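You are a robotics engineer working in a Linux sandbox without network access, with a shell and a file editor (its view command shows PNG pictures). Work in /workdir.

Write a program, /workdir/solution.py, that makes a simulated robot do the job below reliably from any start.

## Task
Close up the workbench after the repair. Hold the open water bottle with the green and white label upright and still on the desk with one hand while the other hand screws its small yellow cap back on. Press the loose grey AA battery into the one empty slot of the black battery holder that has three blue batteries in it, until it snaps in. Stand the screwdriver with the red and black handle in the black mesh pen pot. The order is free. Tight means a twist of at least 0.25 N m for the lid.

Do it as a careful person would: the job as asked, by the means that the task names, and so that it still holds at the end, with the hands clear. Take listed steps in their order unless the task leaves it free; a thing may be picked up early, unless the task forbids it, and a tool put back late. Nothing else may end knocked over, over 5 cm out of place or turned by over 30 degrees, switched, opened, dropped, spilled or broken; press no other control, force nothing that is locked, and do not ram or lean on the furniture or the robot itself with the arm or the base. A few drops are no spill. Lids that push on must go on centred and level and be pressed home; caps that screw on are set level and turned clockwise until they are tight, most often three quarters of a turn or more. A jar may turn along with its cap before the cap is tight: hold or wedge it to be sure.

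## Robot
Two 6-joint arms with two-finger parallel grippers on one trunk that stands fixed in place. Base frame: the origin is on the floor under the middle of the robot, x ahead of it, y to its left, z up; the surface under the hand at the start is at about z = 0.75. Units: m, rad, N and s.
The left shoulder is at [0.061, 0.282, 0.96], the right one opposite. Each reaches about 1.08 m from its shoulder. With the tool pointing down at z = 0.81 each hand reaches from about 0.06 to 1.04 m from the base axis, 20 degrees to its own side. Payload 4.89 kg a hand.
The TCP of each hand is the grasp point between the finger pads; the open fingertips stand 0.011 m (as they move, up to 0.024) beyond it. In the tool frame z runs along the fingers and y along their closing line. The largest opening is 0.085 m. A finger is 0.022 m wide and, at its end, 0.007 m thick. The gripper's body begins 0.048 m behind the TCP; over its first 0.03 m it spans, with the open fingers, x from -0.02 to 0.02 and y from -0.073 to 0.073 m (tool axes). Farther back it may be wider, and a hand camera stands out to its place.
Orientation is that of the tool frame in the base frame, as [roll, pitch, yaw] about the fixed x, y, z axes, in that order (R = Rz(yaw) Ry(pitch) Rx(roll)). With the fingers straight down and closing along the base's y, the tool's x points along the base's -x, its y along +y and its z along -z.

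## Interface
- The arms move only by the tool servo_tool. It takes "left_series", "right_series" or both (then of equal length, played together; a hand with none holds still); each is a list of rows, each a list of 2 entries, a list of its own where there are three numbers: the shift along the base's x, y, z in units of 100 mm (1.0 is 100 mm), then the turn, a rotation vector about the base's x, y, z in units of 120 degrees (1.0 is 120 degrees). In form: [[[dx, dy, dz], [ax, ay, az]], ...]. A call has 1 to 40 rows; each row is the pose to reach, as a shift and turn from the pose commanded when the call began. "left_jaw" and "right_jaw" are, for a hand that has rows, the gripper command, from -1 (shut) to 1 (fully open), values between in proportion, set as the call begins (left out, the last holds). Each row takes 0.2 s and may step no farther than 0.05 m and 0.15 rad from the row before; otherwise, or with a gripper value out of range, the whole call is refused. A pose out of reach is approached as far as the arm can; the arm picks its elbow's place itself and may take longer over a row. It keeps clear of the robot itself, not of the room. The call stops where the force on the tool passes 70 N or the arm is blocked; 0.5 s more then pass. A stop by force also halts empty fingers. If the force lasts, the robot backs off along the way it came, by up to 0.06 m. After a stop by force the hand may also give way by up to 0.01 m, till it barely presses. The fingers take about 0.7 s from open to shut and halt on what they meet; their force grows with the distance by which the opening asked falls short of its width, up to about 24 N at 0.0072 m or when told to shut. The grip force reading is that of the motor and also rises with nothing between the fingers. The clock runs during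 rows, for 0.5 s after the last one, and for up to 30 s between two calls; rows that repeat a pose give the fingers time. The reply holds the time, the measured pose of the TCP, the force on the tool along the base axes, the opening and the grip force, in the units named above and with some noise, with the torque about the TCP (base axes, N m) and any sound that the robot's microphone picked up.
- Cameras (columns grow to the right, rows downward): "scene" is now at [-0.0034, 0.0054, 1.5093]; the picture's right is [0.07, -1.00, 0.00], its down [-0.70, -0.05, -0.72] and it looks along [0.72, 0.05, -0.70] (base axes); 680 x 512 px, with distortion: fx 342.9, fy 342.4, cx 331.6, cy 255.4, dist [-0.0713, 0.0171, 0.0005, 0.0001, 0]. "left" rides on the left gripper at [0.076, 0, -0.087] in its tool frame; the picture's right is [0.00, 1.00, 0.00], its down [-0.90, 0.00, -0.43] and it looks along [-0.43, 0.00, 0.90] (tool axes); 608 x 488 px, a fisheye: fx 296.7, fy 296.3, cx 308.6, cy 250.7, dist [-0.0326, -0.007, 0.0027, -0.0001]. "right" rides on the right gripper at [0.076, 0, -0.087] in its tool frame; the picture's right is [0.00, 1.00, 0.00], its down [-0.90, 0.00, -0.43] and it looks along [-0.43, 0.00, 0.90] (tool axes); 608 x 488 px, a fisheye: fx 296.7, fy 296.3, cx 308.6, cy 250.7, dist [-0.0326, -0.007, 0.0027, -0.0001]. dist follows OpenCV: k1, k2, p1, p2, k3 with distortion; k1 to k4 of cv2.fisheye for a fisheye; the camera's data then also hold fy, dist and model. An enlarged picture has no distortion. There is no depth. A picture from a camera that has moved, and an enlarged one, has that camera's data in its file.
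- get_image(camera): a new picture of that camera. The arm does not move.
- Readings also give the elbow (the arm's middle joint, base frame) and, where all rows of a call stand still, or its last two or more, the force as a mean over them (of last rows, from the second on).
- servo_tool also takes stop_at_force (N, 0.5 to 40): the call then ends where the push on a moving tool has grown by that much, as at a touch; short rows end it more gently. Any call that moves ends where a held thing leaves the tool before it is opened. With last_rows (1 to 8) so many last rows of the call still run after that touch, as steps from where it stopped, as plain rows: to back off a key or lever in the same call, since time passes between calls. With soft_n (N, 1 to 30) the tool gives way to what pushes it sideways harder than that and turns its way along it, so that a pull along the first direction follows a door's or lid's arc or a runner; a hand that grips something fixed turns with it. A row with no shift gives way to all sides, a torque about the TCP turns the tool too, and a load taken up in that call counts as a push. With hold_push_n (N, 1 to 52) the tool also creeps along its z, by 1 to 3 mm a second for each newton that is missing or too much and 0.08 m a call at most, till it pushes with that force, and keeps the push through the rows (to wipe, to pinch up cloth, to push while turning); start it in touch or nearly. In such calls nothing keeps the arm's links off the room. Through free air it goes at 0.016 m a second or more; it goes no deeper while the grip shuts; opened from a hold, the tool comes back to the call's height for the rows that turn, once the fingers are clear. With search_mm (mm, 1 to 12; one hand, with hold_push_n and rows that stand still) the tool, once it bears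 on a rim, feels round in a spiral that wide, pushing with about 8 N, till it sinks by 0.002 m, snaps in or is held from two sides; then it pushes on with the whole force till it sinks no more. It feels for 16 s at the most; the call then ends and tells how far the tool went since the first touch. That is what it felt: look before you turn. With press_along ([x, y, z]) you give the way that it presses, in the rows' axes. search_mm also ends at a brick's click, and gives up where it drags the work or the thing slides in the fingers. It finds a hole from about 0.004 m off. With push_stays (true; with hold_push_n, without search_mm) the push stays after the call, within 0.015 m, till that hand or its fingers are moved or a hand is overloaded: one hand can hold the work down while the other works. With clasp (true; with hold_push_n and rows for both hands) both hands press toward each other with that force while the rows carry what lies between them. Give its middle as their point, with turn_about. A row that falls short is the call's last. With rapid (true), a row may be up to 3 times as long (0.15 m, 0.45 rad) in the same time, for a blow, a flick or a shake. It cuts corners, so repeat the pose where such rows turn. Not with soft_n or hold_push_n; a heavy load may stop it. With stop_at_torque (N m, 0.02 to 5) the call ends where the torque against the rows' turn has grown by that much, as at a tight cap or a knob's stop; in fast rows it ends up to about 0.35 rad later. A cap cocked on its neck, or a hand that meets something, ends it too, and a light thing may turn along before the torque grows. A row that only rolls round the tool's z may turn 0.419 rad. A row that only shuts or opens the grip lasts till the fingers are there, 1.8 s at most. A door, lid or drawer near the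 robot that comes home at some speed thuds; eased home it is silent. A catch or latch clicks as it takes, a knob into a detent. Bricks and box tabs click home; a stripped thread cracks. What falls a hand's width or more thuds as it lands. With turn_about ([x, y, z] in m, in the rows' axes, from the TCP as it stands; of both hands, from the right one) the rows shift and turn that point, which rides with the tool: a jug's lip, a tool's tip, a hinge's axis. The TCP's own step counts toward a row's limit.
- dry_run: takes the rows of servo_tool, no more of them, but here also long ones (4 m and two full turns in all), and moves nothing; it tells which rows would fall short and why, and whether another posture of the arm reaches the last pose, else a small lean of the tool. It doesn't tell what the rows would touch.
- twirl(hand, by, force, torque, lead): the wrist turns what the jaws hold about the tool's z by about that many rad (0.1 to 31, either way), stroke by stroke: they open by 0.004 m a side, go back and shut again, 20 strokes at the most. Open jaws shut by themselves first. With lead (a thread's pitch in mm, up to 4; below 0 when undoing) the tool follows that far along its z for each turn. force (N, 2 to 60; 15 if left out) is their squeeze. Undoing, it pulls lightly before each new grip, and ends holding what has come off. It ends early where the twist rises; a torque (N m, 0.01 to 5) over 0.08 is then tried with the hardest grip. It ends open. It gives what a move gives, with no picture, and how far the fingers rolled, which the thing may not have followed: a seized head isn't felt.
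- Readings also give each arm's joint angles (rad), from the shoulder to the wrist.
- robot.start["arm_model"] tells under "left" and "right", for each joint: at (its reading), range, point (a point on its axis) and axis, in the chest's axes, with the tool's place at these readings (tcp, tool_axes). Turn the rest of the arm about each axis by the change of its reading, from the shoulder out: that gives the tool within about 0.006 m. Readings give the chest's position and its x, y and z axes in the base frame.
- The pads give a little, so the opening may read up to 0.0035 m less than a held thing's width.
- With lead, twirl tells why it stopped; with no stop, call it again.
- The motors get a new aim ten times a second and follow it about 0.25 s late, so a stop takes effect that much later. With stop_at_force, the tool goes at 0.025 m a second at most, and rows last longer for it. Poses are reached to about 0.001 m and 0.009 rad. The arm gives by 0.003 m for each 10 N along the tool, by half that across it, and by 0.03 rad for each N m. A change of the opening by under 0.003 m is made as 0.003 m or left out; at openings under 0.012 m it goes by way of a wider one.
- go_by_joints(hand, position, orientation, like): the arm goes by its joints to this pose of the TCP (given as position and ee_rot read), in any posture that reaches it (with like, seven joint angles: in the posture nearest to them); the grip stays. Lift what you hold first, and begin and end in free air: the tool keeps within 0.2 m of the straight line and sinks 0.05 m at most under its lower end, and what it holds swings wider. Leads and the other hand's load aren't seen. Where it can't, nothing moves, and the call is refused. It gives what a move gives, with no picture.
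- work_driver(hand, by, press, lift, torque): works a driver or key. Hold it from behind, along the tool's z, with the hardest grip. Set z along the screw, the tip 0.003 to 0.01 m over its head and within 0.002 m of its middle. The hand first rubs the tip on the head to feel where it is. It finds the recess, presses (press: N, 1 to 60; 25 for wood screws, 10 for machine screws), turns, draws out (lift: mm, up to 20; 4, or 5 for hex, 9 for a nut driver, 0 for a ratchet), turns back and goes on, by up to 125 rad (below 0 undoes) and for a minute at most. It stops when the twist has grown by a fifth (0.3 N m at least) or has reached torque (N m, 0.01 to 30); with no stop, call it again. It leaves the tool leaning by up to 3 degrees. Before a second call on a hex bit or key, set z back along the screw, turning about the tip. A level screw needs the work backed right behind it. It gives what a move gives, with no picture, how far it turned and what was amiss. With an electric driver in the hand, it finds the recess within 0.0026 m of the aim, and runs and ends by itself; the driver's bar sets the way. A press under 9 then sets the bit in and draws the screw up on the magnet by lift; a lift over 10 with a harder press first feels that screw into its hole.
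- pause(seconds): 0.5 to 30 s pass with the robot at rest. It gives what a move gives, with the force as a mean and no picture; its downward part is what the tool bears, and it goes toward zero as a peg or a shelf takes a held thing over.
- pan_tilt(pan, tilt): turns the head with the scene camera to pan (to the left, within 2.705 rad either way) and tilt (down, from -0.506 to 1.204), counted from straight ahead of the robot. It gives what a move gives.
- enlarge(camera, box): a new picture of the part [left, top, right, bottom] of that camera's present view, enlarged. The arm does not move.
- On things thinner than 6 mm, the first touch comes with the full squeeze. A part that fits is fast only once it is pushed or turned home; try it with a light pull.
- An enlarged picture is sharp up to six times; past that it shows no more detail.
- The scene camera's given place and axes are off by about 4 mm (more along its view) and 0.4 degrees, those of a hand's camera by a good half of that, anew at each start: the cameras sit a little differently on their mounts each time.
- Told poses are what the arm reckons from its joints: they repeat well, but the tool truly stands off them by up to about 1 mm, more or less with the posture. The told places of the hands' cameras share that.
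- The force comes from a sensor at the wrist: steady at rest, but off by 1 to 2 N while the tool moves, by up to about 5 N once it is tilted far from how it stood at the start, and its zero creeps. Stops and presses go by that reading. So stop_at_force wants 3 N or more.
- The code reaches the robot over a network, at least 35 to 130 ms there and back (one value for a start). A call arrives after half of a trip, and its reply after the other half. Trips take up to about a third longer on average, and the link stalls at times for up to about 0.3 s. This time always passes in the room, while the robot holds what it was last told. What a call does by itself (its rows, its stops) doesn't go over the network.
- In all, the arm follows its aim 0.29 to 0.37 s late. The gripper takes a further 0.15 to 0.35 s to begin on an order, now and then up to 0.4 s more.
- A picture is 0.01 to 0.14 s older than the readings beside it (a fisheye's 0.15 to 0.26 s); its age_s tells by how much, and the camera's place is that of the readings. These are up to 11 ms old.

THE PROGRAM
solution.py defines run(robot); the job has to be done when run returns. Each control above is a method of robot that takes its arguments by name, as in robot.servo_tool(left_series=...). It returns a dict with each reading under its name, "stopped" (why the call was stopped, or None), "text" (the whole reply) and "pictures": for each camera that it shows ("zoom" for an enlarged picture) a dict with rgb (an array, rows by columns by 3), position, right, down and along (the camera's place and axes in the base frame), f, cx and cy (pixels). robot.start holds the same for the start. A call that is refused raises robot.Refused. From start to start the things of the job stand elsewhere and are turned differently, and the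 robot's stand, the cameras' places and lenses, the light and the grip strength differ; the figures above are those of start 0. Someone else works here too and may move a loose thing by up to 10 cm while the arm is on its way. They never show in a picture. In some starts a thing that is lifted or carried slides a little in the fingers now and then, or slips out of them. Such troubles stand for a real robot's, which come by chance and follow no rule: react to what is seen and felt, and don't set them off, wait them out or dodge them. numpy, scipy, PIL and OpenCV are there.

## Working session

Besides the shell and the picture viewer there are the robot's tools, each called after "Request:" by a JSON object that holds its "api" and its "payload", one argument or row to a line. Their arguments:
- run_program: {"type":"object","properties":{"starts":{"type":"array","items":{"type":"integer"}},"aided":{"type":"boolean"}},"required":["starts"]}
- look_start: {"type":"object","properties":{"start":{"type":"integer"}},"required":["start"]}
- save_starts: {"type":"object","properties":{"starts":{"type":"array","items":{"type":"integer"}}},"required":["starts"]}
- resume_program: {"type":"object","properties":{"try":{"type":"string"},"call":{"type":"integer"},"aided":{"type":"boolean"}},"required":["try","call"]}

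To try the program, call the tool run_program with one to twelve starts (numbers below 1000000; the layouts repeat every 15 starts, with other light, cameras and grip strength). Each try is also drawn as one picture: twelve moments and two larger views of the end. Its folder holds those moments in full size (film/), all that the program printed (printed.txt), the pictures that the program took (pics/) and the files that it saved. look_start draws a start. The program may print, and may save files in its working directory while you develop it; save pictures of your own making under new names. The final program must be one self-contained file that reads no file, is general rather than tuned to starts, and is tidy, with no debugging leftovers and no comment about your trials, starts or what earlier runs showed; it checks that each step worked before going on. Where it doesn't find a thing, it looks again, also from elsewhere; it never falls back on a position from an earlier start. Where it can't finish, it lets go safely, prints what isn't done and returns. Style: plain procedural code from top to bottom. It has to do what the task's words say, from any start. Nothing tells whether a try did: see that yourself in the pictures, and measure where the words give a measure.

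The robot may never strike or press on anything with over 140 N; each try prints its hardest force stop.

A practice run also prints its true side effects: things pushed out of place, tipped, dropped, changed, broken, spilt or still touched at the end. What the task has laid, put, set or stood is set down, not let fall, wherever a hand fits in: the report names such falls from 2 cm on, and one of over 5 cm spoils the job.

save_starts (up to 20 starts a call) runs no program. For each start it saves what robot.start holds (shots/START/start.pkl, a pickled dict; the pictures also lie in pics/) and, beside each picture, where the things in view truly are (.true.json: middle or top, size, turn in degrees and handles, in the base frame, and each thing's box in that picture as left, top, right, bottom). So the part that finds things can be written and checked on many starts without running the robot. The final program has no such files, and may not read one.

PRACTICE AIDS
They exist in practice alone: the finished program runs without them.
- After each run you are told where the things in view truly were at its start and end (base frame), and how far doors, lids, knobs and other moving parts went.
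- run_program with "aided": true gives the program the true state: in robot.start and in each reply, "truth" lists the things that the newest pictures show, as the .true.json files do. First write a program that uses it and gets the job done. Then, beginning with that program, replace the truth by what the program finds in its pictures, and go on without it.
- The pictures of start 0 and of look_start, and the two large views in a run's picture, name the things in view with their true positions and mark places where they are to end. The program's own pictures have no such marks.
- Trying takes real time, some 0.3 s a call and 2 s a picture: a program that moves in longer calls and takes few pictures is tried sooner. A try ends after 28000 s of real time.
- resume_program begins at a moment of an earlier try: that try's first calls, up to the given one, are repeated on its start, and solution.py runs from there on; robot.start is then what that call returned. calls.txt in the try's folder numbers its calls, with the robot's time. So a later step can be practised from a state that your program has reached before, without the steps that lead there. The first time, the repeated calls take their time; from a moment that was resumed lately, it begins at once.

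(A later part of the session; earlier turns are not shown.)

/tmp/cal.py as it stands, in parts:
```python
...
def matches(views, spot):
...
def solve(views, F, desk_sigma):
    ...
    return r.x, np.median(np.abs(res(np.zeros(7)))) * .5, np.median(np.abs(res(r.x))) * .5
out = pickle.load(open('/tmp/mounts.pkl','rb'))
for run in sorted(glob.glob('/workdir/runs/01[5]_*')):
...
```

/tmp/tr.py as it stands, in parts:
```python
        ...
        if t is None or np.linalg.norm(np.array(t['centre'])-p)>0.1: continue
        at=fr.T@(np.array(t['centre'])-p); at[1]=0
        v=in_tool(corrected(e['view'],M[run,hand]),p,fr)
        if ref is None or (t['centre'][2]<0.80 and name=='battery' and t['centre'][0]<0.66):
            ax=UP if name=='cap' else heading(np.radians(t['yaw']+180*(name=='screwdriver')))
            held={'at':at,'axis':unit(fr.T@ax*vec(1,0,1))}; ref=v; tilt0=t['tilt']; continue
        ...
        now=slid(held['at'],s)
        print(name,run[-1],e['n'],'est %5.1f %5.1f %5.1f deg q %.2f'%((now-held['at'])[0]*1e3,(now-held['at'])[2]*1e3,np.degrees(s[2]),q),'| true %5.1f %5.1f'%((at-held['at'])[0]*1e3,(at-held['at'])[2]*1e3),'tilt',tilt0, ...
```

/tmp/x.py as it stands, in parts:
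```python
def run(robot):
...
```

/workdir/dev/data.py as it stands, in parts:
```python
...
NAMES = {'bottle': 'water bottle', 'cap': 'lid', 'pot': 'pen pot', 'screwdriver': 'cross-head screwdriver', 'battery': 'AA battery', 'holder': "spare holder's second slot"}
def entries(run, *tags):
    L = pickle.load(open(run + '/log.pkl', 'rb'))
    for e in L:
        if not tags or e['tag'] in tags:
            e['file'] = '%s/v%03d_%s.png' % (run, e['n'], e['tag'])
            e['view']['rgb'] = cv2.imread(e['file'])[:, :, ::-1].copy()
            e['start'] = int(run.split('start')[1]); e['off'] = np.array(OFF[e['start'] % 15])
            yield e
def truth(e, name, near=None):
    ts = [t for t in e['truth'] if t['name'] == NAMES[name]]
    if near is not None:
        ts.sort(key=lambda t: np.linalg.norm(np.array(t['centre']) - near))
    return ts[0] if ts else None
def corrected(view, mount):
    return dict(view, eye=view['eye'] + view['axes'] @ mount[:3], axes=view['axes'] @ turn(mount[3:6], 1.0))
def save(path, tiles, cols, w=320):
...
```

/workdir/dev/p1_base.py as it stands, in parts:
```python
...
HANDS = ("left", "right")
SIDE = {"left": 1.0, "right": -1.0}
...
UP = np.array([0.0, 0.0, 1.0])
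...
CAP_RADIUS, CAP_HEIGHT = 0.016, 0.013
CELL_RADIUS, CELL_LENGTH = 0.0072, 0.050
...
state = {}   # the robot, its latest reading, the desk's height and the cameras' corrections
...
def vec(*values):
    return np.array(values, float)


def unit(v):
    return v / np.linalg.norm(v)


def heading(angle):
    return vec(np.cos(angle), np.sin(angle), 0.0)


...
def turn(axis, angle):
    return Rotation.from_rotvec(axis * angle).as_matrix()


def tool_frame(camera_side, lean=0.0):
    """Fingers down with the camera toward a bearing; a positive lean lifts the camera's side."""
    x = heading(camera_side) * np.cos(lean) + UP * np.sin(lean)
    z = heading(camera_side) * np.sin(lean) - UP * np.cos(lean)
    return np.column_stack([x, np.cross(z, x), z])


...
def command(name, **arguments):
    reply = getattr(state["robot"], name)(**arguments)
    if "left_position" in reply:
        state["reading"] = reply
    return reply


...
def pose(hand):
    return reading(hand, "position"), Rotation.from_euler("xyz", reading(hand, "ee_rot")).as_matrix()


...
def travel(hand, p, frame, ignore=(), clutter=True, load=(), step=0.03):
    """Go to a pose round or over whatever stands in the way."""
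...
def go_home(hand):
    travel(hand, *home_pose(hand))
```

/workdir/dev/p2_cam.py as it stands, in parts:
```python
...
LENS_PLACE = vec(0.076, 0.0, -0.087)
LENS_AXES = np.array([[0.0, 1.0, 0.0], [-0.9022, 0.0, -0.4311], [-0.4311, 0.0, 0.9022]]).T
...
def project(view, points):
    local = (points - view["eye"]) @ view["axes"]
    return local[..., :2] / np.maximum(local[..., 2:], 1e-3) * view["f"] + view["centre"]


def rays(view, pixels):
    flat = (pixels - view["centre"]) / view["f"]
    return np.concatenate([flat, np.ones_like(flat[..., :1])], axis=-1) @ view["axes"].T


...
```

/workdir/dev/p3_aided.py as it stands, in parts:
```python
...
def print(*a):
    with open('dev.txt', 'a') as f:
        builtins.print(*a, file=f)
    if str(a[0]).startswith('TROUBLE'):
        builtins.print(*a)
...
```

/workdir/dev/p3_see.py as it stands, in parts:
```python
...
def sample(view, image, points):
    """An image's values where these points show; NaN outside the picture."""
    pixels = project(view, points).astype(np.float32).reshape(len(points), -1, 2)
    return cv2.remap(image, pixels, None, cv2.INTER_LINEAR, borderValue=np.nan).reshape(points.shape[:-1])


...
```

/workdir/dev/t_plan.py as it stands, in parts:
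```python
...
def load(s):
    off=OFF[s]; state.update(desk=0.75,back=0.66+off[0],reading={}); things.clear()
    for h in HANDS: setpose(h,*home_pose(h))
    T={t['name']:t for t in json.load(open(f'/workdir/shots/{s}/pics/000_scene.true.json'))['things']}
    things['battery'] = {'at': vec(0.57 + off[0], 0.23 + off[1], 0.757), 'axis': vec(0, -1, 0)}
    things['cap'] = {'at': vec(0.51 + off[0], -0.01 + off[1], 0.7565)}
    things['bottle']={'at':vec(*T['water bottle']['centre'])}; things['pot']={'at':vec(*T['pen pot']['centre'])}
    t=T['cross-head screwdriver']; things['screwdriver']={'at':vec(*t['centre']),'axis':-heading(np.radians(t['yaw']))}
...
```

View /tmp/a.png

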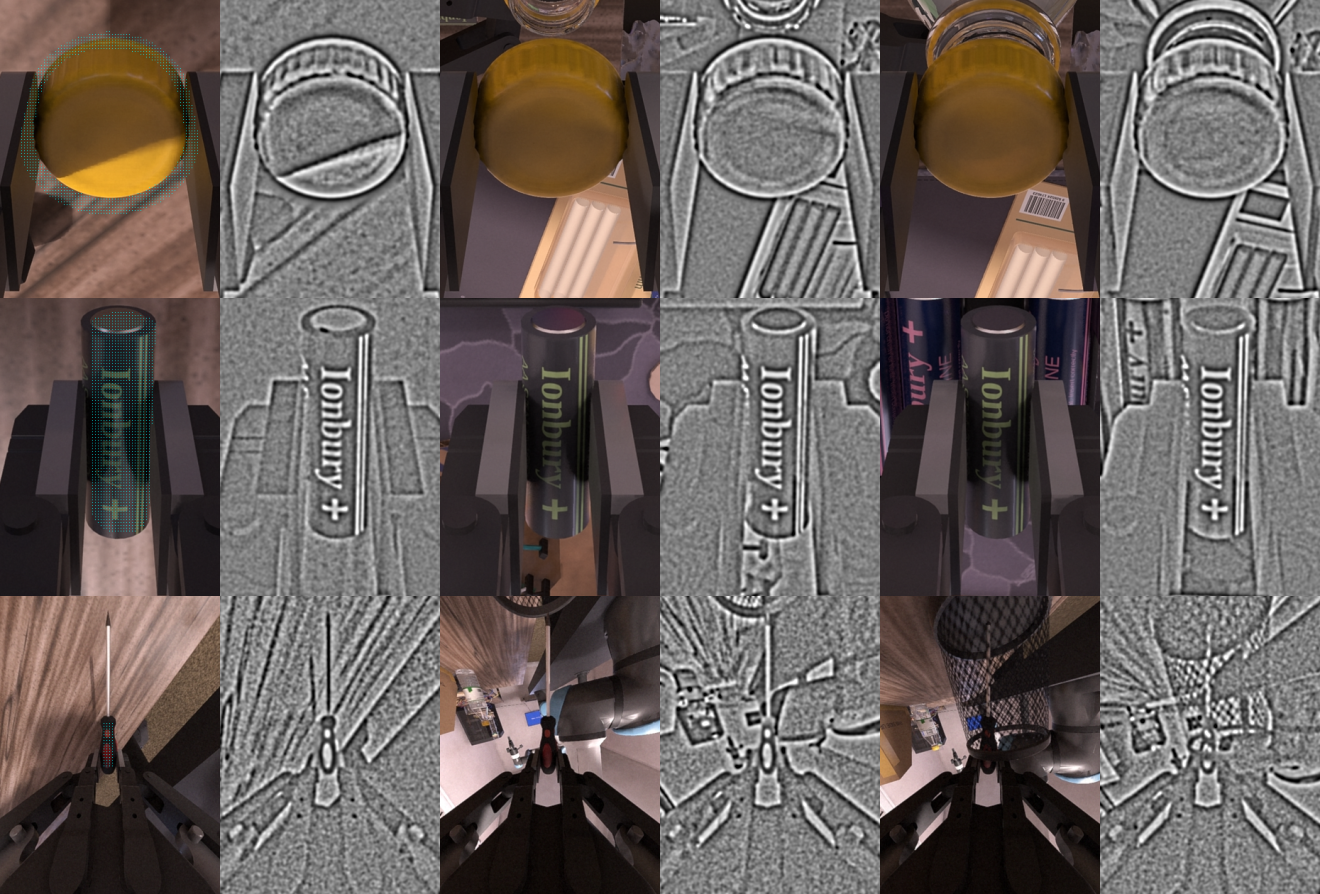

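```bash
cd /workdir && cat > dev/p3_track.py <<'E'


# ---------------------------------------------------------------- following a thing in the fingers

# The part of each thing that is watched, as a cylinder (its ends along the axis and its radius),
# and the colour difference that shows its outline or its print whatever the light.
WATCHED = {"cap": (-CAP_HEIGHT / 2, CAP_HEIGHT / 2, CAP_RADIUS, (0, 1, -1)),
           "battery": (-0.025, 0.025, CELL_RADIUS, (0, 1, -1)),
           "screwdriver": (-0.062, -0.002, 0.0085, (1, -1, 0))}
USUAL_SLIDE = vec(0.004, 0.002, 0.004, 0.12)


def edges(view, name, blur):
    """The edges of a thing's colour in a picture, all brought to about one strength."""
    tint = view["rgb"].astype(np.float32) @ np.float32(WATCHED[name][3])
    band = cv2.GaussianBlur(tint, (0, 0), blur) - cv2.GaussianBlur(tint, (0, 0), 2.5 * blur)
    return band / np.sqrt(cv2.GaussianBlur(band ** 2, (0, 0), 3 * blur) + 2.0)


def in_tool(view, p, frame):
    return dict(view, eye=frame.T @ (view["eye"] - p), axes=frame.T @ view["axes"])


def watched_points(view, name, held):
    """Where the picture's rays meet a held thing; of the plain cap, only those along its outline."""
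    first, last, radius, _ = WATCHED[name]
    height, width = view["rgb"].shape[:2]
    ways = rays(view, np.mgrid[0:width:4, 0:height:4].reshape(2, -1).T.astype(float))
    depths = (held["at"] - view["eye"]) @ view["axes"][:, 2] + np.arange(-0.05, 0.05, 0.0005)
    offsets = (view["eye"] - held["at"] + ways[:, None] * depths[:, None]).astype(np.float32)
    along = offsets @ held["axis"]
    out = np.linalg.norm(np.cross(offsets, held["axis"]), axis=2) - radius
    rounded = (out + along - last) / np.sqrt(2) + 0.0016
    outside = np.max([out, first - along, along - last, rounded], axis=0)
    nearest = outside.min(axis=1)
    step, used = (outside < 0).argmax(axis=1), nearest < -0.001
    if name == "cap":
        step, used = outside.argmin(axis=1), abs(nearest + 0.0003) < 0.0012
    return (held["at"] + offsets[np.arange(len(ways)), step])[used, None]


def slid(points, slide):
    """Points of a held thing after it slid (x, y, z) and swung about the closing line at the fingertips."""
    pivot = vec(0, 0, 0.018)
    return (points - pivot) @ turn(vec(0, 1, 0), slide[3]).T + pivot + slide[:3]


def slide_between(before, after, name, held):
    """How a held thing has slid between two pictures, and how well (up to 1) they then agree."""
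    points = watched_points(before, name, held)
    tries = np.mgrid[-2.5:2.6:0.2, -1.2:1.3:0.4, -1.5:1.6:1.5, -1.5:1.6:1.5].reshape(4, -1).T
    for blur in (4.0, 2.5, 1.6):
        wanted, seen = sample(before, edges(before, name, blur), points).ravel(), edges(after, name, blur)

        def misfit(size):
            found = sample(after, seen, slid(points, size * USUAL_SLIDE)).ravel()
            return np.append(np.nan_to_num(found - wanted, nan=1.0) / np.sqrt(len(points)), PRIOR * size)

        def slopes(size):
            return np.column_stack([(misfit(size + step) - misfit(size - step)) / 0.04 for step in 0.02 * np.eye(4)])

        tries = [least_squares(misfit, size, slopes, max_nfev=15).x
                 for size in sorted(tries, key=lambda size: np.sum(misfit(size) ** 2))[:4]]
    size = min(tries, key=lambda size: np.sum(misfit(size) ** 2))
    return size * USUAL_SLIDE, 1 - np.sum(misfit(size) ** 2) / (2 * np.nanvar(wanted))
PRIOR = 0.08
E
python - <<'E'
s=open('/tmp/tr.py').read()
s=s.replace("at=fr.T@(np.array(t['centre'])-p); at[1]=0","at=fr.T@(np.array(t['centre'])-p)")
a=s.index("        print(name,run[-1]")
s=s[:a]+'''        print(name,run[-1],e['n'],'est',np.round((now-held['at'])*1e3,1),'%5.1f deg q %.2f'%(np.degrees(s[3]),q),'| true',np.round((at-held['at'])*1e3,1),'tilt',tilt0,t['tilt'],'%.1fs'%(time.time()-t0))
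'''
open('/tmp/tr.py','w').write(s)
E
python /tmp/tr.py cap,battery,screwdriver
```

```text
cap 0 21 est [-0.5 -0.1 -2.2]   1.2 deg q 0.83 | true [-0.4 -0.1 -2.5] tilt 0 1 1.0s
cap 0 22 est [-0.7  0.2 -2. ]   0.9 deg q 0.84 | true [-0.4  0.5 -2.8] tilt 0 2 0.7s
cap 1 21 est [-0.3  0.2  0.1]  -0.4 deg q 0.69 | true [ 0.2 -0.1  0.4] tilt 0 0 0.7s
cap 1 22 est [-0.1  0.3  0.2]   0.6 deg q 0.66 | true [ 0.3 -0.1 -0.3] tilt 0 0 0.8s
cap 7 21 est [-0.1  0.3 -0.4]  -0.1 deg q 0.90 | true [ 0.   0.5 -0.4] tilt 0 1 0.7s
cap 7 22 est [-0.   0.1  0.3]  -0.1 deg q 0.86 | true [ 0.  -0.1 -0.4] tilt 0 0 0.7s
cap 8 21 est [-0.3 -0.1  0.3]  -1.0 deg q 0.88 | true [-0.3  0.3 -0.4] tilt 0 0 0.8s
cap 8 22 est [-0.3 -0.1  0.4]  -1.2 deg q 0.84 | true [-0.1 -0.2  0.3] tilt 0 0 0.7s
cap 9 21 est [-0.3  0.6 -0.1]   0.1 deg q 0.90 | true [ 0.7 -0.2 -0.6] tilt 0 0 0.7s
cap 9 22 est [-0.6  0.6  0. ]   0.3 deg q 0.86 | true [0.1 0.2 0.4] tilt 0 0 0.6s
battery 0 32 est [-2.   2.2  1.9]  -1.3 deg q 0.81 | true [-0.8  0.2 -0.4] tilt 2 4 0.9s
battery 0 33 est [-1.1  1.7  1.2]  -0.5 deg q 0.84 | true [-0.4  0.1 -0.3] tilt 2 4 1.1s
battery 1 32 est [-1.6  2.   1.9]  -1.0 deg q 0.84 | true [1.3 2.2 0.9] tilt 2 2 0.9s
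battery 1 33 est [-0.3  1.6  0.5]  -0.1 deg q 0.87 | true [1.  1.6 0.1] tilt 2 2 0.9s
battery 8 32 est [ 1.3  1.8 -1.9]   0.7 deg q 0.88 | true [ 0.5  0.  -0.5] tilt 2 2 1.0s
battery 8 33 est [-0.6  1.8  0.3]  -0.4 deg q 0.87 | true [ 0.5 -0.7 -1.2] tilt 2 2 1.0s
battery 9 32 est [-3.2  0.5  1.4]  -2.2 deg q 0.90 | true [ 0.5 -0.3 -0.5] tilt 1 2 1.1s
battery 9 33 est [-2.4  0.6  0.7]  -1.0 deg q 0.88 | true [ 0.1 -0.3 -0.3] tilt 1 2 1.1s
screwdriver 0 43 est [ 0.6 -0.5 -0.4]   1.9 deg q 0.88 | true [-0.5  0.2  0.4] tilt 0 78 0.6s
screwdriver 0 45 est [ 2.1 -0.8 -2.4]   4.3 deg q 0.91 | true [ 1.4  0.2 -1.1] tilt 0 77 0.6s
screwdriver 1 45 est [-0.1 -0.7  0.3]   1.5 deg q 0.95 | true [ 0.  -0.1  0.8] tilt 0 78 0.6s
screwdriver 1 47 est [-1.2 -0.2  2.8]  -1.3 deg q 0.82 | true [ 0.1  0.2 -0.3] tilt 0 78 0.5s
screwdriver 8 43 est [-3.9 -0.8  8.1]  -6.6 deg q 0.91 | true [-0.1 -1.2 -0.1] tilt 0 84 0.5s
screwdriver 8 45 est [-4.2 -0.5  7.4]  -6.1 deg q 0.71 | true [-0.5 -0.3 -1.2] tilt 0 84 0.4s
screwdriver 9 43 est [-0.8  0.   2. ]  -1.7 deg q 0.99 | true [-1.   0.5 -1. ] tilt 0 79 0.6s
screwdriver 9 45 est [ 1.8  1.2 -3.2]   2.4 deg q 0.88 | true [-0.6  0.2 -1.1] tilt 0 78 0.4s
```

```bash
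cd /workdir && cat > /tmp/tr3.py <<'E'
exec(open('/workdir/dev/data.py').read()); exec(open('/workdir/dev/p3_track.py').read())
tiles=[]
for run in (0,8,9):
    run='/workdir/runs/007_start%d'%run
    es=list(entries(run,'held_battery'))[-3:]
    for e in es:
        hand=e['view']['camera']; p,fr=e['poses'][hand]
        v=in_tool(e['view'],p,fr)
        print(np.round(v['eye']*1e3,2), np.round(v['axes'][:,2],4), np.round(v['axes'][:,0],4), v['f'], v['centre'], e['opening'][hand])
    tiles.append(np.dstack([0.5+0.3*edges(e['view'],'battery',1.6) for e in es])[100:520,200:410])
save('/tmp/a.png',tiles,3,400)
E
python /tmp/tr3.py
```

```text
[ 75.71  -1.07 -87.08] [-4.305e-01  6.000e-04  9.025e-01] [-6.e-04  1.e+00 -1.e-03] [902. 902.] [306.1 114.3] 0.0144
[ 75.53   0.92 -86.98] [-4.305e-01 -1.000e-04  9.026e-01] [-4.e-04  1.e+00  0.e+00] [902. 902.] [306.1 114.3] 0.0144
[ 75.56   0.54 -86.77] [-4.296e-01 -7.000e-04  9.030e-01] [-2.0000e-04  1.0001e+00  8.0000e-04] [902. 902.] [306.1 114.3] 0.0144
[ 75.31  -0.9  -86.98] [-4.286e-01 -4.000e-04  9.035e-01] [-1.2e-03  1.0e+00 -2.0e-04] [915.7 915.7] [306.2 115.6] 0.0144
[ 75.88   0.92 -87.37] [-4.313e-01 -3.000e-04  9.022e-01] [-7.e-04  1.e+00 -0.e+00] [915.7 915.7] [306.2 115.6] 0.0144
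[ 75.66   0.89 -87.17] [-4.314e-01 -8.000e-04  9.022e-01] [-4.e-04  1.e+00  7.e-04] [915.7 915.7] [306.2 115.6] 0.0144
[ 76.45  -0.62 -86.69] [-4.312e-01 -8.000e-04  9.022e-01] [-1.6e-03  1.0e+00  1.0e-04] [932.5 932.5] [306.2 124.3] 0.0145
[ 74.65  -0.43 -87.15] [-4.302e-01  2.000e-04  9.028e-01] [-0.0015  1.     -0.001 ] [932.5 932.5] [306.2 124.3] 0.0145
[ 74.73  -0.32 -87.2 ] [-4.295e-01  2.000e-04  9.031e-01] [-0.002   1.     -0.0012] [932.5 932.5] [306.2 124.3] 0.0145
```

View /tmp/a.png

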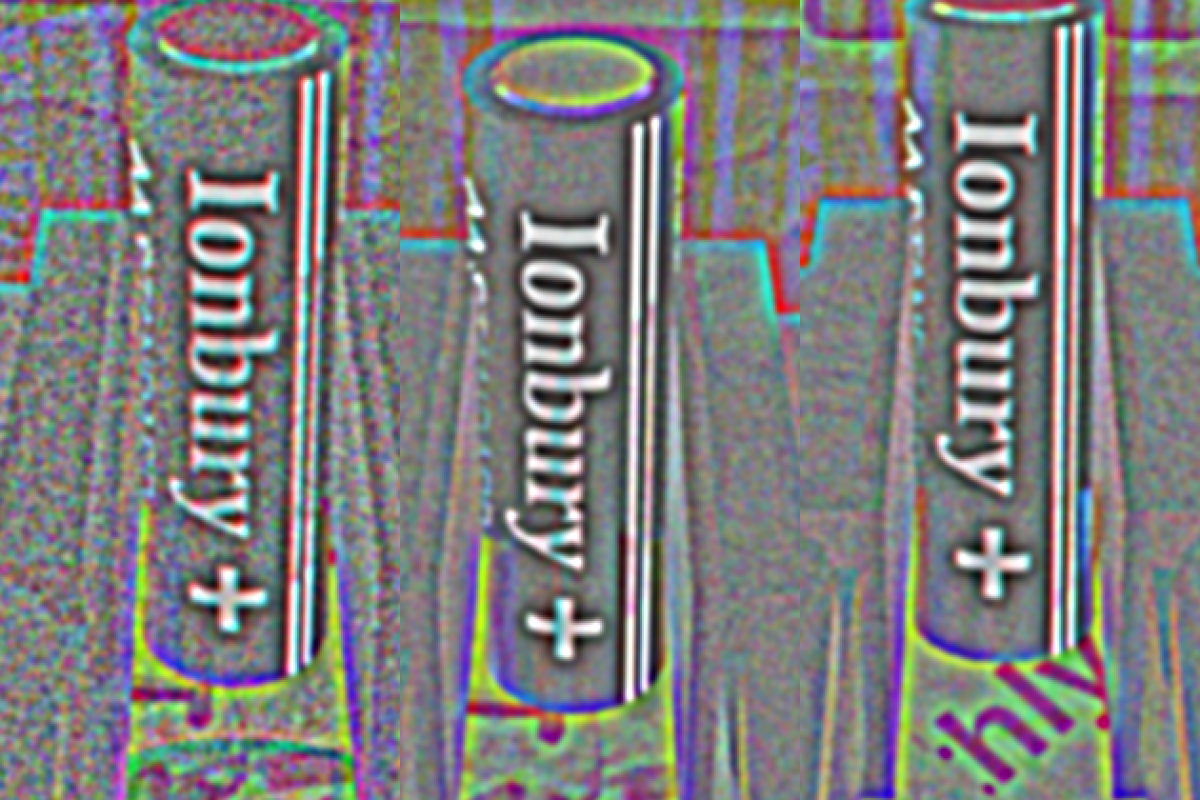

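```bash
cd /workdir && cat dev/p1_base.py dev/p2_cam.py > solution.py && cat >> solution.py <<'E'
def run(robot):
    state.update(robot=robot, reading=robot.start, desk=0.75, back=0.45, mount={c: np.zeros(6) for c in HANDS + ("scene",)})
    go_home('left')
    for target, side in (((0.45, 0.2, 1.05), 180), ((0.55, 0.3, 1.1), 100), ((0.35, 0.3, 1.05), 270), ((0.62, 0.35, 1.05), 180)):
        travel('left', vec(*target), tool_frame(np.radians(side)))
        p0, f0 = pose('left')
        print('arrived', np.round((p0 - target) * 1e3, 1), state['reading']['time_s'])
        for k in range(3):
            r = robot.enlarge(camera='left', box=[200, 200, 300, 300]) if k != 2 else robot.get_image(camera='left')
            pic = r['pictures']['zoom' if k != 2 else 'left']
            if k == 0 and side == 100: print([k for k in r if not k.startswith('right')], [k for k in pic], pic.get('age_s'))
            if 'left_position' in r: state['reading'] = r
            p, f = pose('left')
            print('   ', r.get('time_s'), np.round((p - target) * 1e3, 1), np.round(f.T @ (np.array(pic['position']) - p) * 1e3, 2))
        command('pause', seconds=1)
        p, f = pose('left')
        print('    paused', np.round((p - target) * 1e3, 1), np.round(f.T @ (np.array(pic['position']) - p) * 1e3, 2))
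E
```

```text
(no output)
```

Request:
{"api": "run_program", "payload": {
  "starts": [0],
  "aided": true
}}

```text
start 0: the program ran to its end; ended at 32 s after 22 calls; force stops 0; side effects: none; picture: runs/016_start0/film.png
truly, at the start (base frame, m): water bottle middle [0.572, 0.132, 0.856], turned -77.0 degrees; spare holder's second slot middle [0.922, 0.373, 0.76], turned 122.0 degrees; cross-head screwdriver middle [0.52, -0.352, 0.759], turned 107.0 degrees; pen pot middle [0.589, -0.075, 0.799], turned -18.0 degrees; jumper wire middle [0.715, 0.491, 0.83]; jumper wire middle [0.707, 0.507, 0.833]; near flywheel middle [0.725, 0.574, 0.9], turned to -0.0 degrees (shut 0.0, open 360.0); adapter cord middle [0.655, 0.234, 0.752]; AA battery middle [0.57, 0.23, 0.757], turned -90.0 degrees; lid middle [0.51, -0.01, 0.756], turned -90.0 degrees; target box middle [0.783, -0.12, 0.851], turned -90.0 degrees; hot glue stick middle [0.768, 0.312, 0.763], turned -16.0 degrees; hot glue stick middle [0.771, 0.323, 0.763], turned -16.0 degrees; hot glue stick middle [0.774, 0.335, 0.763], turned -16.0 degrees; jumper wire middle [0.746, 0.39, 0.762]; opened glue stick pack middle [0.775, 0.349, 0.76], turned -106.0 degrees
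truly, at the end (base frame, m): water bottle middle [0.572, 0.132, 0.856], turned -77.0 degrees; spare holder's second slot middle [0.922, 0.373, 0.76], turned 122.0 degrees; cross-head screwdriver middle [0.52, -0.352, 0.759], turned 107.0 degrees; pen pot middle [0.589, -0.075, 0.799], turned -18.0 degrees; jumper wire middle [0.715, 0.491, 0.83]; jumper wire middle [0.707, 0.507, 0.833]; near flywheel middle [0.725, 0.574, 0.9], turned to -0.0 degrees (shut 0.0, open 360.0); barrel plug middle [0.681, 0.441, 0.758], turned -178.0 degrees; jumper wire middle [0.702, 0.408, 0.755]; jumper wire middle [0.746, 0.39, 0.762]; AA battery middle [0.57, 0.23, 0.757], turned -90.0 degrees; jumper wire middle [0.692, 0.5, 0.776]; adapter cord middle [0.655, 0.234, 0.752]; hot glue stick middle [0.768, 0.312, 0.763], turned -16.0 degrees; hot glue stick middle [0.771, 0.323, 0.763], turned -16.0 degrees; hot glue stick middle [0.774, 0.335, 0.763], turned -16.0 degrees
truly, parts that move: near flywheel turns from 0 (shut) to 360 (open) degrees: -0 at the start, -0 to -0 on the way, -0 at the end; test button slides from 0 (shut) to 2 (open) mm: -0 at the start, -0 to -0 on the way, -0 at the end
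arrived [ 0.2 -0.1  0.1] 6.0
    None [ 0.2 -0.1  0.1] [ 76.7   -0.37 -87.  ]
    None [ 0.2 -0.1  0.1] [ 76.7   -0.37 -87.  ]
    None [ 0.2 -0.1  0.1] [ 76.7   -0.37 -87.  ]
    paused [0.2 0.  0.1] [ 76.7   -0.47 -87.  ]
arrived [ 0.2 -0.4  0.1] 13.1
['stopped', 'text', '5.68 times; it has an f, cx and cy of its own', 'truth', 'pictures'] ['position', 'right', 'down', 'along', 'f', 'cx', 'cy', 'age_s', 'rgb'] 0.168
    None [ 0.2 -0.4  0.1] [ 75.67  -0.84 -87.1 ]
    None [ 0.2 -0.4  0.1] [ 75.67  -0.84 -87.1 ]
    None [ 0.2 -0.4  0.1] [ 75.67  -0.84 -87.1 ]
    paused [ 0.2 -0.4  0.1] [ 75.68  -0.69 -87.1 ]
arrived [ 0.2 -0.1  0.2] 23.2
    None [ 0.2 -0.1  0.2] [ 75.73   0.82 -86.95]
    None [ 0.2 -0.1  0.2] [ 75.73   0.82 -86.95]
    None [ 0.2 -0.1  0.2] [ 75.73   0.82 -87.05]
    paused [ 0.3 -0.1  0.2] [ 75.73   0.92 -87.05]
arrived [-0.5  0.2  0.1] 30.0
    None [-0.5  0.2  0.1] [ 76.44  -0.36 -87.02]
    None [-0.5  0.2  0.1] [ 76.44  -0.36 -87.02]
    None [-0.5  0.2  0.1] [ 76.44  -0.36 -87.02]
    paused [-0.5  0.2  0.2] [ 76.44  -0.21 -86.92]
```

```bash
cd /workdir && python - <<'E'
s=open('dev/data.py').read()
s=s.replace("            yield e\n","""            cam = e['view']['camera']
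            if cam != 'scene' and RIGID:
                p, fr = e['poses'][cam]
                e['view']['eye'], e['view']['axes'] = p + fr @ LENS_PLACE, fr @ LENS_AXES
            yield e
""").replace("def entries(","RIGID = True\ndef entries(")
open('dev/data.py','w').write(s)
s=open('/tmp/cal.py').read()
s=s[:s.index("out = pickle.load")]+'''
old = pickle.load(open('/tmp/mounts.pkl','rb')); out={}
for run in sorted(glob.glob('/workdir/runs/015_*')+glob.glob('/workdir/runs/007_*')):
    for hand in HANDS:
        line=run[-7:]+' '+hand[0]
        for RIGID in (False, True):
            es = list(entries(run, 'cal_' + hand)); views = [e['view'] for e in es]
            spot = vec(0.66 + es[0]['off'][0] - 0.08, 0.22 * SIDE[hand], 0.75)
            F = matches(views, spot)
            x, r0, r1 = solve(views, F, 0.0002)
            out[run, hand] = x
            line+=' | %d %s %s dz %.1f res %.2f'%(len(F), np.round(LENS_AXES @ x[:3] * 1000, 1), np.round(np.degrees(x[3:6]), 2), x[6]*1000, r1)
        print(line, flush=True)
pickle.dump(out, open('/tmp/mounts.pkl', 'wb'))
'''
open('/tmp/cal.py','w').write(s)
E
cp /tmp/mounts.pkl /tmp/mounts_told.pkl; python /tmp/cal.py; python /tmp/tr.py cap,battery,screwdriver
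```

```text
_start0 l | 2458 [-3.4 -1.8  7.2] [ 0.08 -0.19 -0.08] dz 0.4 res 0.12 | 2453 [-3.7 -1.8  7.9] [ 0.11 -0.21  0.15] dz -0.1 res 0.13
_start0 r | 2966 [ 2.7  0.8 -4.5] [ 0.12 -0.17 -0.23] dz -0.4 res 0.11 | 2974 [ 1.9 -0.3 -3.7] [ 0.2  -0.06 -0.27] dz 0.2 res 0.17
_start1 l | 2169 [ 1.9 -1.1 -3.9] [ 0.37 -0.14 -0.21] dz -1.0 res 0.22 | 2176 [-0.6 -1.7 -0.8] [ 0.61 -0.01 -0.45] dz -2.1 res 0.28
_start1 r | 2177 [1.2 0.1 0.4] [-0.12 -0.08 -0.07] dz -1.2 res 0.09 | 2192 [ 1.6 -0.3  0.2] [-0.14 -0.   -0.38] dz -0.5 res 0.26
_start6 l | 2416 [-0.3  0.4  0.3] [ 0.1   0.06 -0.02] dz -0.5 res 0.19 | 2427 [-1.1 -0.   0.4] [ 0.18  0.12 -0.48] dz -0.5 res 0.18
_start6 r | 2375 [-0.   0.5  0.7] [-0.07 -0.37  0.13] dz -0.4 res 0.11 | 2379 [-0.4  0.9  0.7] [ 0.02 -0.43  0.12] dz 0.1 res 0.12
_start7 l | 1808 [-1.5 -1.1  0.4] [ 0.31 -0.19  0.16] dz -0.0 res 0.10 | 1803 [-1.9 -1.4  0.2] [ 0.4  -0.13 -0.04] dz -0.4 res 0.15
_start7 r | 3127 [ 0.   1.1 -2.3] [-0.34 -0.11  0.24] dz -0.4 res 0.19 | 3132 [-0.2 -0.9 -2.5] [-0.27  0.14 -0.14] dz -0.0 res 0.15
_start8 l | 2636 [-2.8  2.2  3.9] [ 0.5   0.14 -0.49] dz 1.1 res 0.25 | 2626 [-7.2  4.6 10.8] [ 0.79 -0.23  0.13] dz -0.6 res 0.37
_start8 r | 3053 [ 0.3  1.3 -3.3] [-0.06  0.05 -0.44] dz -0.3 res 0.11 | 3079 [ 0.6  1.5 -4.2] [-0.02  0.01 -0.21] dz 0.6 res 0.18
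_start9 l | 1935 [-2.6 -0.5 -0.8] [ 0.27  0.18 -0.34] dz -1.1 res 0.21 | 1943 [ 0.8  2.6 -3.1] [-0.08 -0.33  0.01] dz 0.2 res 0.31
_start9 r | 3179 [ 2.3  0.3 -2.9] [-0.03  0.23  0.04] dz 0.1 res 0.09 | 3191 [ 3.   0.1 -2.5] [-0.1   0.18 -0.03] dz 0.8 res 0.15
start17 l | 3007 [ 0.5  2.4 -3.7] [ 0.09 -0.12  0.23] dz 0.2 res 0.11 | 3016 [ 1.7  2.4 -3.9] [-0.05 -0.12  0.25] dz 0.7 res 0.21
start17 r | 2470 [ 2.  -0.8 -0.4] [ 0.13 -0.05  0.28] dz -0.7 res 0.12 | 2485 [ 3.6 -2.7 -1.3] [-0.05  0.18 -0.03] dz 0.3 res 0.17
start18 l | 3085 [0.4 1.2 1.5] [-0.39  0.05  0.26] dz -0.4 res 0.23 | 3084 [-1.8  2.   2. ] [-0.15 -0.04  0.23] dz -0.1 res 0.12
start18 r | 2622 [-0.1 -2.5 -0.3] [-0.27  0.16  0.14] dz -0.9 res 0.16 | 2656 [-0.4 -1.4 -1.4] [-0.2   0.    0.35] dz 0.4 res 0.22
start19 l | 2311 [-1.7 -1.2 -0.8] [-0.23 -0.15 -0.31] dz 0.1 res 0.18 | 2326 [-3.4 -2.5  1.5] [-0.1   0.04 -0.3 ] dz -0.9 res 0.25
start19 r | 3160 [-0.7 -1.8  0.4] [ 0.1  -0.14 -0.07] dz -1.1 res 0.15 | 3153 [-0.1 -2.2  0.4] [ 0.04 -0.12 -0.03] dz -0.4 res 0.13
start20 l | 2652 [ 3.1  3.2 -1.7] [-0.25 -0.12 -0.02] dz 0.2 res 0.22 | 2653 [ 0.7  2.2 -0. ] [ 0.05  0.05 -0.19] dz -0.9 res 0.11
start20 r | 3180 [-0.5  0.   2.6] [ 0.17 -0.05  0.04] dz -2.2 res 0.16 | 3205 [-1.9  0.5  1.7] [ 0.42 -0.1   0.02] dz -1.4 res 0.17
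start22 l | 1794 [ 2.6  3.3 -4.4] [ 0.24 -0.31  0.13] dz -0.4 res 0.17 | 1786 [ 1.4 -0.7 -3.7] [ 0.4   0.22 -0.63] dz -0.8 res 0.28
start22 r | 3156 [ 3.6  5.1 -6.6] [-0.18 -0.27  0.23] dz -1.6 res 0.26 | 3166 [ 1.9  3.2 -2.3] [-0.09  0.01  0.06] dz -2.5 res 0.22
start25 l | 2677 [-2.3  0.2  1.7] [0.04 0.2  0.04] dz -0.0 res 0.14 | 2686 [-0.2  0.4  1. ] [-0.19  0.21 -0.06] dz 0.1 res 0.24
start25 r | 2659 [-0.1 -1.1 -4.1] [ 0.09 -0.13  0.46] dz -0.0 res 0.14 | 2660 [-2.2 -3.1 -0.6] [ 0.22  0.14 -0.08] dz -0.8 res 0.17
start28 l | 2415 [-0.4  0.6 -0.9] [ 0.07 -0.33  0.12] dz -0.6 res 0.11 | 2419 [-1.9  0.6  0.9] [ 0.22 -0.33  0.25] dz -1.0 res 0.15
start28 r | 3192 [-1.7  2.2  1.7] [ 0.11 -0.3   0.11] dz -0.6 res 0.18 | 3204 [-2.1  3.1  1.3] [ 0.14 -0.4   0.17] dz 0.7 res 0.23
cap 0 21 est [-0.6 -0.  -2.4]   1.4 deg q 0.84 | true [-0.4 -0.1 -2.5] tilt 0 1 0.8s
cap 0 22 est [-0.6 -0.  -2.4]   1.3 deg q 0.85 | true [-0.4  0.5 -2.8] tilt 0 2 0.7s
cap 1 21 est [-0.1  0.   0.2]  -0.1 deg q 0.74 | true [ 0.2 -0.1  0.4] tilt 0 0 1.0s
cap 1 22 est [0.  0.  0.1]   0.7 deg q 0.71 | true [ 0.3 -0.1 -0.3] tilt 0 0 0.8s
cap 7 21 est [ 0.2  0.  -0.3]   0.3 deg q 0.90 | true [ 0.   0.5 -0.4] tilt 0 1 0.8s
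cap 7 22 est [ 0.1  0.  -0.2]   0.2 deg q 0.86 | true [ 0.  -0.1 -0.4] tilt 0 0 0.8s
cap 8 21 est [-0.1  0.   0.3]  -1.0 deg q 0.85 | true [-0.3  0.3 -0.4] tilt 0 0 0.7s
cap 8 22 est [-0.2 -0.   0.4]  -1.1 deg q 0.80 | true [-0.1 -0.2  0.3] tilt 0 0 0.9s
cap 9 21 est [ 0. -0.  0.]  -0.1 deg q 0.90 | true [ 0.7 -0.2 -0.6] tilt 0 0 0.7s
cap 9 22 est [ 0.1  0.  -0.2]   0.4 deg q 0.86 | true [0.1 0.2 0.4] tilt 0 0 0.8s
battery 0 32 est [-1.5  0.3  1.4]  -1.0 deg q 0.83 | true [-0.8  0.2 -0.4] tilt 2 4 1.1s
battery 0 33 est [-1.1  0.3  0.9]  -0.7 deg q 0.85 | true [-0.4  0.1 -0.3] tilt 2 4 1.2s
battery 1 32 est [-1.4  0.1  1.7]  -1.1 deg q 0.84 | true [1.3 2.2 0.9] tilt 2 2 1.1s
battery 1 33 est [-0.6  0.   0.8]  -0.2 deg q 0.80 | true [1.  1.6 0.1] tilt 2 2 1.1s
battery 8 32 est [ 1.   0.  -1.1]   0.9 deg q 0.84 | true [ 0.5  0.  -0.5] tilt 2 2 1.2s
battery 8 33 est [-0.7  0.   0.9]  -0.4 deg q 0.74 | true [ 0.5 -0.7 -1.2] tilt 2 2 1.6s
battery 9 32 est [-0.8  0.2  0.9]  -1.2 deg q 0.91 | true [ 0.5 -0.3 -0.5] tilt 1 2 1.2s
battery 9 33 est [-1.1  0.2  1.2]  -1.6 deg q 0.87 | true [ 0.1 -0.3 -0.3] tilt 1 2 1.0s
screwdriver 0 43 est [ 0.1 -0.3  0.2]   1.3 deg q 0.87 | true [-0.5  0.2  0.4] tilt 0 78 0.7s
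screwdriver 0 45 est [ 1.1 -0.3 -1.4]   3.0 deg q 0.91 | true [ 1.4  0.2 -1.1] tilt 0 77 0.5s
screwdriver 1 45 est [-0.5 -0.1  1.1]   0.8 deg q 0.95 | true [ 0.  -0.1  0.8] tilt 0 78 0.5s
screwdriver 1 47 est [-0.8  0.3  2. ]  -0.6 deg q 0.83 | true [ 0.1  0.2 -0.3] tilt 0 78 0.5s
screwdriver 8 43 est [-4.7 -0.3 10.4]  -7.5 deg q 0.91 | true [-0.1 -1.2 -0.1] tilt 0 84 0.7s
screwdriver 8 45 est [ -5.7  -0.3 -23.3]  24.1 deg q 0.58 | true [-0.5 -0.3 -1.2] tilt 0 84 0.7s
screwdriver 9 43 est [-1.   0.2  1.8]  -0.7 deg q 0.99 | true [-1.   0.5 -1. ] tilt 0 79 0.6s
screwdriver 9 45 est [ 1.2  1.2 -2.3]   1.6 deg q 0.88 | true [-0.6  0.2 -1.1] tilt 0 78 0.8s
```

```bash
cd /workdir && for eps in 8.0 30.0; do for pr in 0.08 0.16; do sed "s/+ 2.0)/+ $eps)/; s/PRIOR = 0.08/PRIOR = $pr/" dev/p3_track.py > /tmp/trk.py; echo "== $eps $pr"; sed "s#/workdir/dev/p3_track.py#/tmp/trk.py#" /tmp/tr.py > /tmp/tr_b.py; python /tmp/tr_b.py battery,screwdriver,cap | awk -F'est' '{printf "%s;", $2}' | sed 's/| true[^;]*;/|/g; s/ deg q//g; s/  */ /g'; echo; done; done
```

```text
== 8.0 0.08
 [-1.1 0.3 0.9] -0.7 0.85 | [-0.6 0.3 0.4] -0.4 0.87 | [-0.8 0. 0.9] -0.6 0.87 | [ 0.3 -0. -0.3] 0.4 0.86 | [ 0.9 0. -1. ] 0.8 0.87 | [-0.4 0. 0.5] -0.3 0.83 | [-0.8 0.2 0.9] -1.1 0.93 | [-0.7 0.2 0.8] -1.1 0.92 | [ 0.1 -0.3 0.3] 1.7 0.86 | [ 1.1 -0.3 -1.4] 3.1 0.90 | [-0.6 -0.1 1.2] 0.9 0.95 | [-1. 0.2 2.6] -1.3 0.83 | [-3.7 -0.3 8.5] -6.9 0.91 | [-3.1 -0.2 5.4] -4.6 0.72 | [-1.4 0.2 2.6] -1.9 0.99 | [ 1.6 1.2 -3.3] 2.7 0.86 | [-0.7 -0. -2.3] 1.2 0.85 | [-0.7 -0. -2.3] 1.1 0.84 | [-0.1 0. 0.2] -0.1 0.73 | [ 0.2 0. -0.2] 0.8 0.71 | [ 0.2 0. -0.2] 0.2 0.90 | [ 0.1 0. -0.3] 0.3 0.86 | [-0.1 0. 0.2] -1.0 0.87 | [-0.2 -0. 0.3] -1.1 0.82 | [ 0.1 -0. -0.1] 0.1 0.90 | [ 0.1 0. -0.2] 0.4 0.86 |
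== 8.0 0.16
 [-0.8 0.3 0.6] -0.5 0.85 | [-0.5 0.3 0.2] -0.3 0.87 | [-0.5 0. 0.6] -0.3 0.87 | [ 0.2 0. -0.2] 0.3 0.86 | [ 0.6 0. -0.7] 0.5 0.87 | [-0.3 0. 0.3] -0.1 0.83 | [-0.4 0.2 0.5] -0.5 0.93 | [-0.3 0.2 0.4] -0.4 0.91 | [-0.1 -0.3 0.2] 0.5 0.86 | [ 0.7 -0.3 -1.1] 1.5 0.90 | [-0.4 -0.1 0.8] 0.1 0.95 | [-0.4 0.2 1.5] -1.0 0.83 | [-1.5 -0.3 3.4] -2.6 0.90 | [-1.5 -0.1 0.9] -0.9 0.72 | [-0.6 0.2 1. ] -0.6 0.99 | [ 0.5 1.2 -0.9] 0.8 0.86 | [-0.9 -0. -2. ] 0.5 0.84 | [-0.8 -0. -2.1] 0.7 0.84 | [-0.1 0. 0.2] -0.1 0.73 | [ 0.2 0. -0.1] 0.8 0.71 | [ 0.2 0. -0.3] 0.2 0.90 | [ 0.1 0. -0.2] 0.1 0.86 | [-0.1 0. 0.2] -0.9 0.87 | [-0.2 -0. 0.3] -1.0 0.82 | [ 0.1 -0. -0.1] 0.1 0.90 | [ 0.1 0. -0.1] 0.1 0.86 |
== 30.0 0.08
 [-0.2 0.2 -0.1] -0.1 0.81 | [-0.3 0.2 -0. ] -0.2 0.82 | [ 0.4 -0. -0.5] 0.5 0.87 | [ 0.5 -0. -0.6] 0.6 0.87 | [ 0.7 0. -0.8] 0.5 0.87 | [-0.1 0. 0.2] 0.0 0.86 | [-0.4 0.2 0.4] -0.4 0.92 | [-0.1 0.2 0.1] -0.0 0.92 | [-0.1 -0.4 0.5] 1.2 0.86 | [ 1. -0.3 -1.1] 2.9 0.90 | [-0.4 -0.2 1. ] 1.5 0.93 | [-0.9 0.1 1.9] -0.2 0.82 | [-2.9 -0.2 6.6] -5.1 0.91 | [-2.4 -0.2 3.6] -2.6 0.72 | [-1.1 0.2 2. ] -1.1 0.98 | [ 1.2 1.2 -2.5] 2.0 0.83 | [-0.7 -0. -2.2] 1.1 0.82 | [-0.7 -0. -2.3] 1.1 0.83 | [-0.1 0. 0.3] -0.2 0.71 | [ 0.2 0. -0.2] 0.7 0.67 | [ 0.2 0. -0.3] 0.3 0.90 | [ 0.1 0. -0.2] 0.2 0.85 | [-0.1 0. 0.1] -1.0 0.88 | [-0.2 -0. 0.4] -1.4 0.82 | [ 0.2 -0. -0.1] 0.2 0.88 | [ 0.1 0. -0.1] 0.1 0.86 |
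== 30.0 0.16
 [-0.2 0.2 -0.1] -0.1 0.80 | [-0.3 0.2 -0.1] -0.2 0.82 | [ 0.1 0. -0.1] 0.2 0.87 | [ 0.2 0. -0.2] 0.3 0.87 | [ 0.3 0. -0.3] 0.1 0.86 | [-0. 0. 0.1] 0.1 0.86 | [-0.2 0.2 0.3] -0.1 0.92 | [-0. 0.2 0. ] 0.1 0.92 | [-0.3 -0.4 0.4] -0.0 0.86 | [ 0.6 -0.3 -1. ] 1.3 0.89 | [-0.3 -0.1 0.6] 0.3 0.93 | [-0.2 0.1 1. ] -0.3 0.81 | [-1. -0.2 2.4] -2.0 0.91 | [-1.2 -0.1 0.9] -1.1 0.72 | [-0.5 0.2 0.9] -0.4 0.98 | [ 0.2 1.2 -0.6] 0.4 0.83 | [-0.9 -0. -1.9] 0.5 0.81 | [-0.9 -0. -2. ] 0.4 0.82 | [-0.1 0.1 0.2] -0.2 0.71 | [ 0.1 0. -0.1] 0.6 0.67 | [ 0.2 0. -0.3] 0.2 0.90 | [ 0.1 0. -0.2] 0.1 0.85 | [-0. 0. 0.1] -0.8 0.88 | [-0.2 -0. 0.3] -1.2 0.82 | [ 0.1 -0. -0.1] 0.1 0.88 | [ 0. 0. -0.] 0.1 0.86 |
```

```bash
cd /workdir && sed -i 's/+ 2.0)/+ 30.0)/; s/PRIOR \* size/0.1 * size/; /^PRIOR/d' dev/p3_track.py && grep -h -A3 "twirl" runs/014_start7/dev.txt | cut -c1-420 | head -8; cat > /tmp/pol.py <<'E'
exec(open('/workdir/dev/data.py').read())
M = pickle.load(open('/tmp/mounts.pkl','rb'))
tiles=[]
def face(v, at, toward):
    s=np.arange(-0.012,0.0121,0.0002); A,B=np.meshgrid(s,-s)
    across=unit(np.cross(UP,toward)); up=np.cross(toward,across)
    P=at+toward*0.0248+A[...,None]*across+B[...,None]*up
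    return cv2.remap(v['rgb'],project(v,P).astype(np.float32),None,cv2.INTER_LINEAR)
for run,tags in [('013_start8',('near_battery','end_battery'))]+[('007_start%d'%k,('held_battery',)) for k in (0,1,7,8,9)]:
    for e in entries('/workdir/runs/'+run,*tags):
        hand=e['view']['camera']; v=corrected(e['view'],M['/workdir/runs/007_start%d'%e['start'],hand]); p,fr=e['poses'][hand]
        t=truth(e,'battery',p)
        if run[:3]=='007' and t['centre'][2]>0.79: continue
        if run[:3]=='013' and e['tag']=='near_battery': continue
        at=np.array(t['centre']); ax=heading(np.radians(t['yaw'])); toward=ax*np.sign(ax@(v['eye']-at))
        d=v['eye']-at-toward*0.025
        print(run[-1],'+' if toward@ax>0 else '-', '%.0f'%np.degrees(np.arcsin(unit(d)@toward)), end=' | ')
        tiles.append(face(v,at,toward))
save('/tmp/a.png',tiles,11,110)
E
python /tmp/pol.py
```

```text
   t=185.8 twirl ['fingers rolled: 4.311', 'strokes: 4', 'stopped: the twist at the wrist rose to the torque asked for']
8 - 30 | 8 + 30 | 8 - 30 | 8 + 30 | 8 - 30 | 8 + 30 | 8 - 30 | 8 + 30 | 8 - 30 | 8 + 30 | 8 - 30 | 8 + 30 | 8 - 30 | 8 + 30 | 8 - 30 | 8 + 30 | 0 - 25 | 0 - 25 | 1 - 25 | 1 - 25 | 8 - 24 | 8 - 24 | 9 - 12 | 9 - 12 | 
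```

View /tmp/a.png

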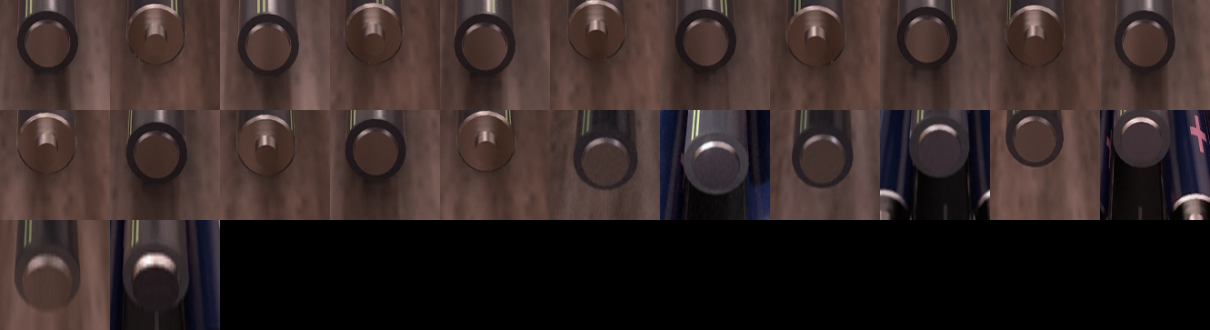

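```bash
cd /workdir && cat >> dev/p3_track.py <<'E'


def minus_end_shows(view, at, toward):
    """Whether this end of the battery has the dark rim that its minus end has round the metal."""
    across = unit(np.cross(UP, toward))
    angles = np.radians(np.arange(-110, 111, 10))[:, None]
    spokes = np.sin(angles) * across + np.cos(angles) * np.cross(across, toward)
    circles = np.array([radius * spokes * np.sign(-spokes[11, 2]) for radius in (0.0042, 0.0063, 0.0082)])
    light = np.log(cv2.GaussianBlur(view["rgb"][..., 0].astype(np.float32), (0, 0), 0.7) + 6)
    contrasts = []
    for out, aside in np.mgrid[-0.003:0.0031:0.00015, -0.002:0.0021:0.0003].reshape(2, -1).T:
        inner, rim, outer = sample(view, light, at + (CELL_LENGTH / 2 + out) * toward + aside * across + circles)
        contrasts.append(np.percentile(np.minimum(inner, outer) - rim, 30))
    return np.nanmax(contrasts)
E
sed -i 's#^M = #exec(open("/workdir/dev/p3_track.py").read())\nM = #' /tmp/pol.py
sed -i "s#end=' | ')#'%.2f'%minus_end_shows(v,at,toward), end=' | ')#; s#'013_start8',('near_battery','end_battery'))\]#'013_start8',('near_battery','end_battery'))]#; s#if run\[:3\]=='013' and e\['tag'\]=='near_battery': continue#pass#; s#('held_battery',)#('held_battery','near_battery')#" /tmp/pol.py; python /tmp/pol.py
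```

```text
8 - 14 0.08 | 8 - 30 0.57 | 8 + 14 -0.02 | 8 + 30 0.11 | 8 - 14 0.18 | 8 - 30 0.51 | 8 + 14 -0.03 | 8 + 30 -0.03 | 8 - 14 0.19 | 8 - 30 0.55 | 8 + 14 -0.02 | 8 + 30 0.03 | 8 - 14 0.05 | 8 - 30 0.49 | 8 + 14 -0.02 | 8 + 30 0.01 | 8 - 14 -0.04 | 8 - 30 0.51 | 8 + 14 -0.02 | 8 + 30 0.03 | 8 - 14 0.05 | 8 - 30 0.54 | 8 + 14 -0.02 | 8 + 30 0.07 | 8 - 14 0.10 | 8 - 30 0.55 | 8 + 14 -0.10 | 8 + 30 0.11 | 8 - 14 -0.01 | 8 - 30 0.58 | 8 + 14 -0.06 | 8 + 30 0.10 | 0 - 15 0.19 | 0 - 25 0.39 | 0 - 25 -0.02 | 1 - 15 0.21 | 1 - 25 0.45 | 1 - 25 0.02 | 7 + 23 0.09 | 7 - 15 0.16 | 8 - 14 0.09 | 8 - 24 0.42 | 8 - 24 -0.05 | 9 - 3 -0.00 | 9 - 12 0.03 | 9 - 12 -0.04 | 
```

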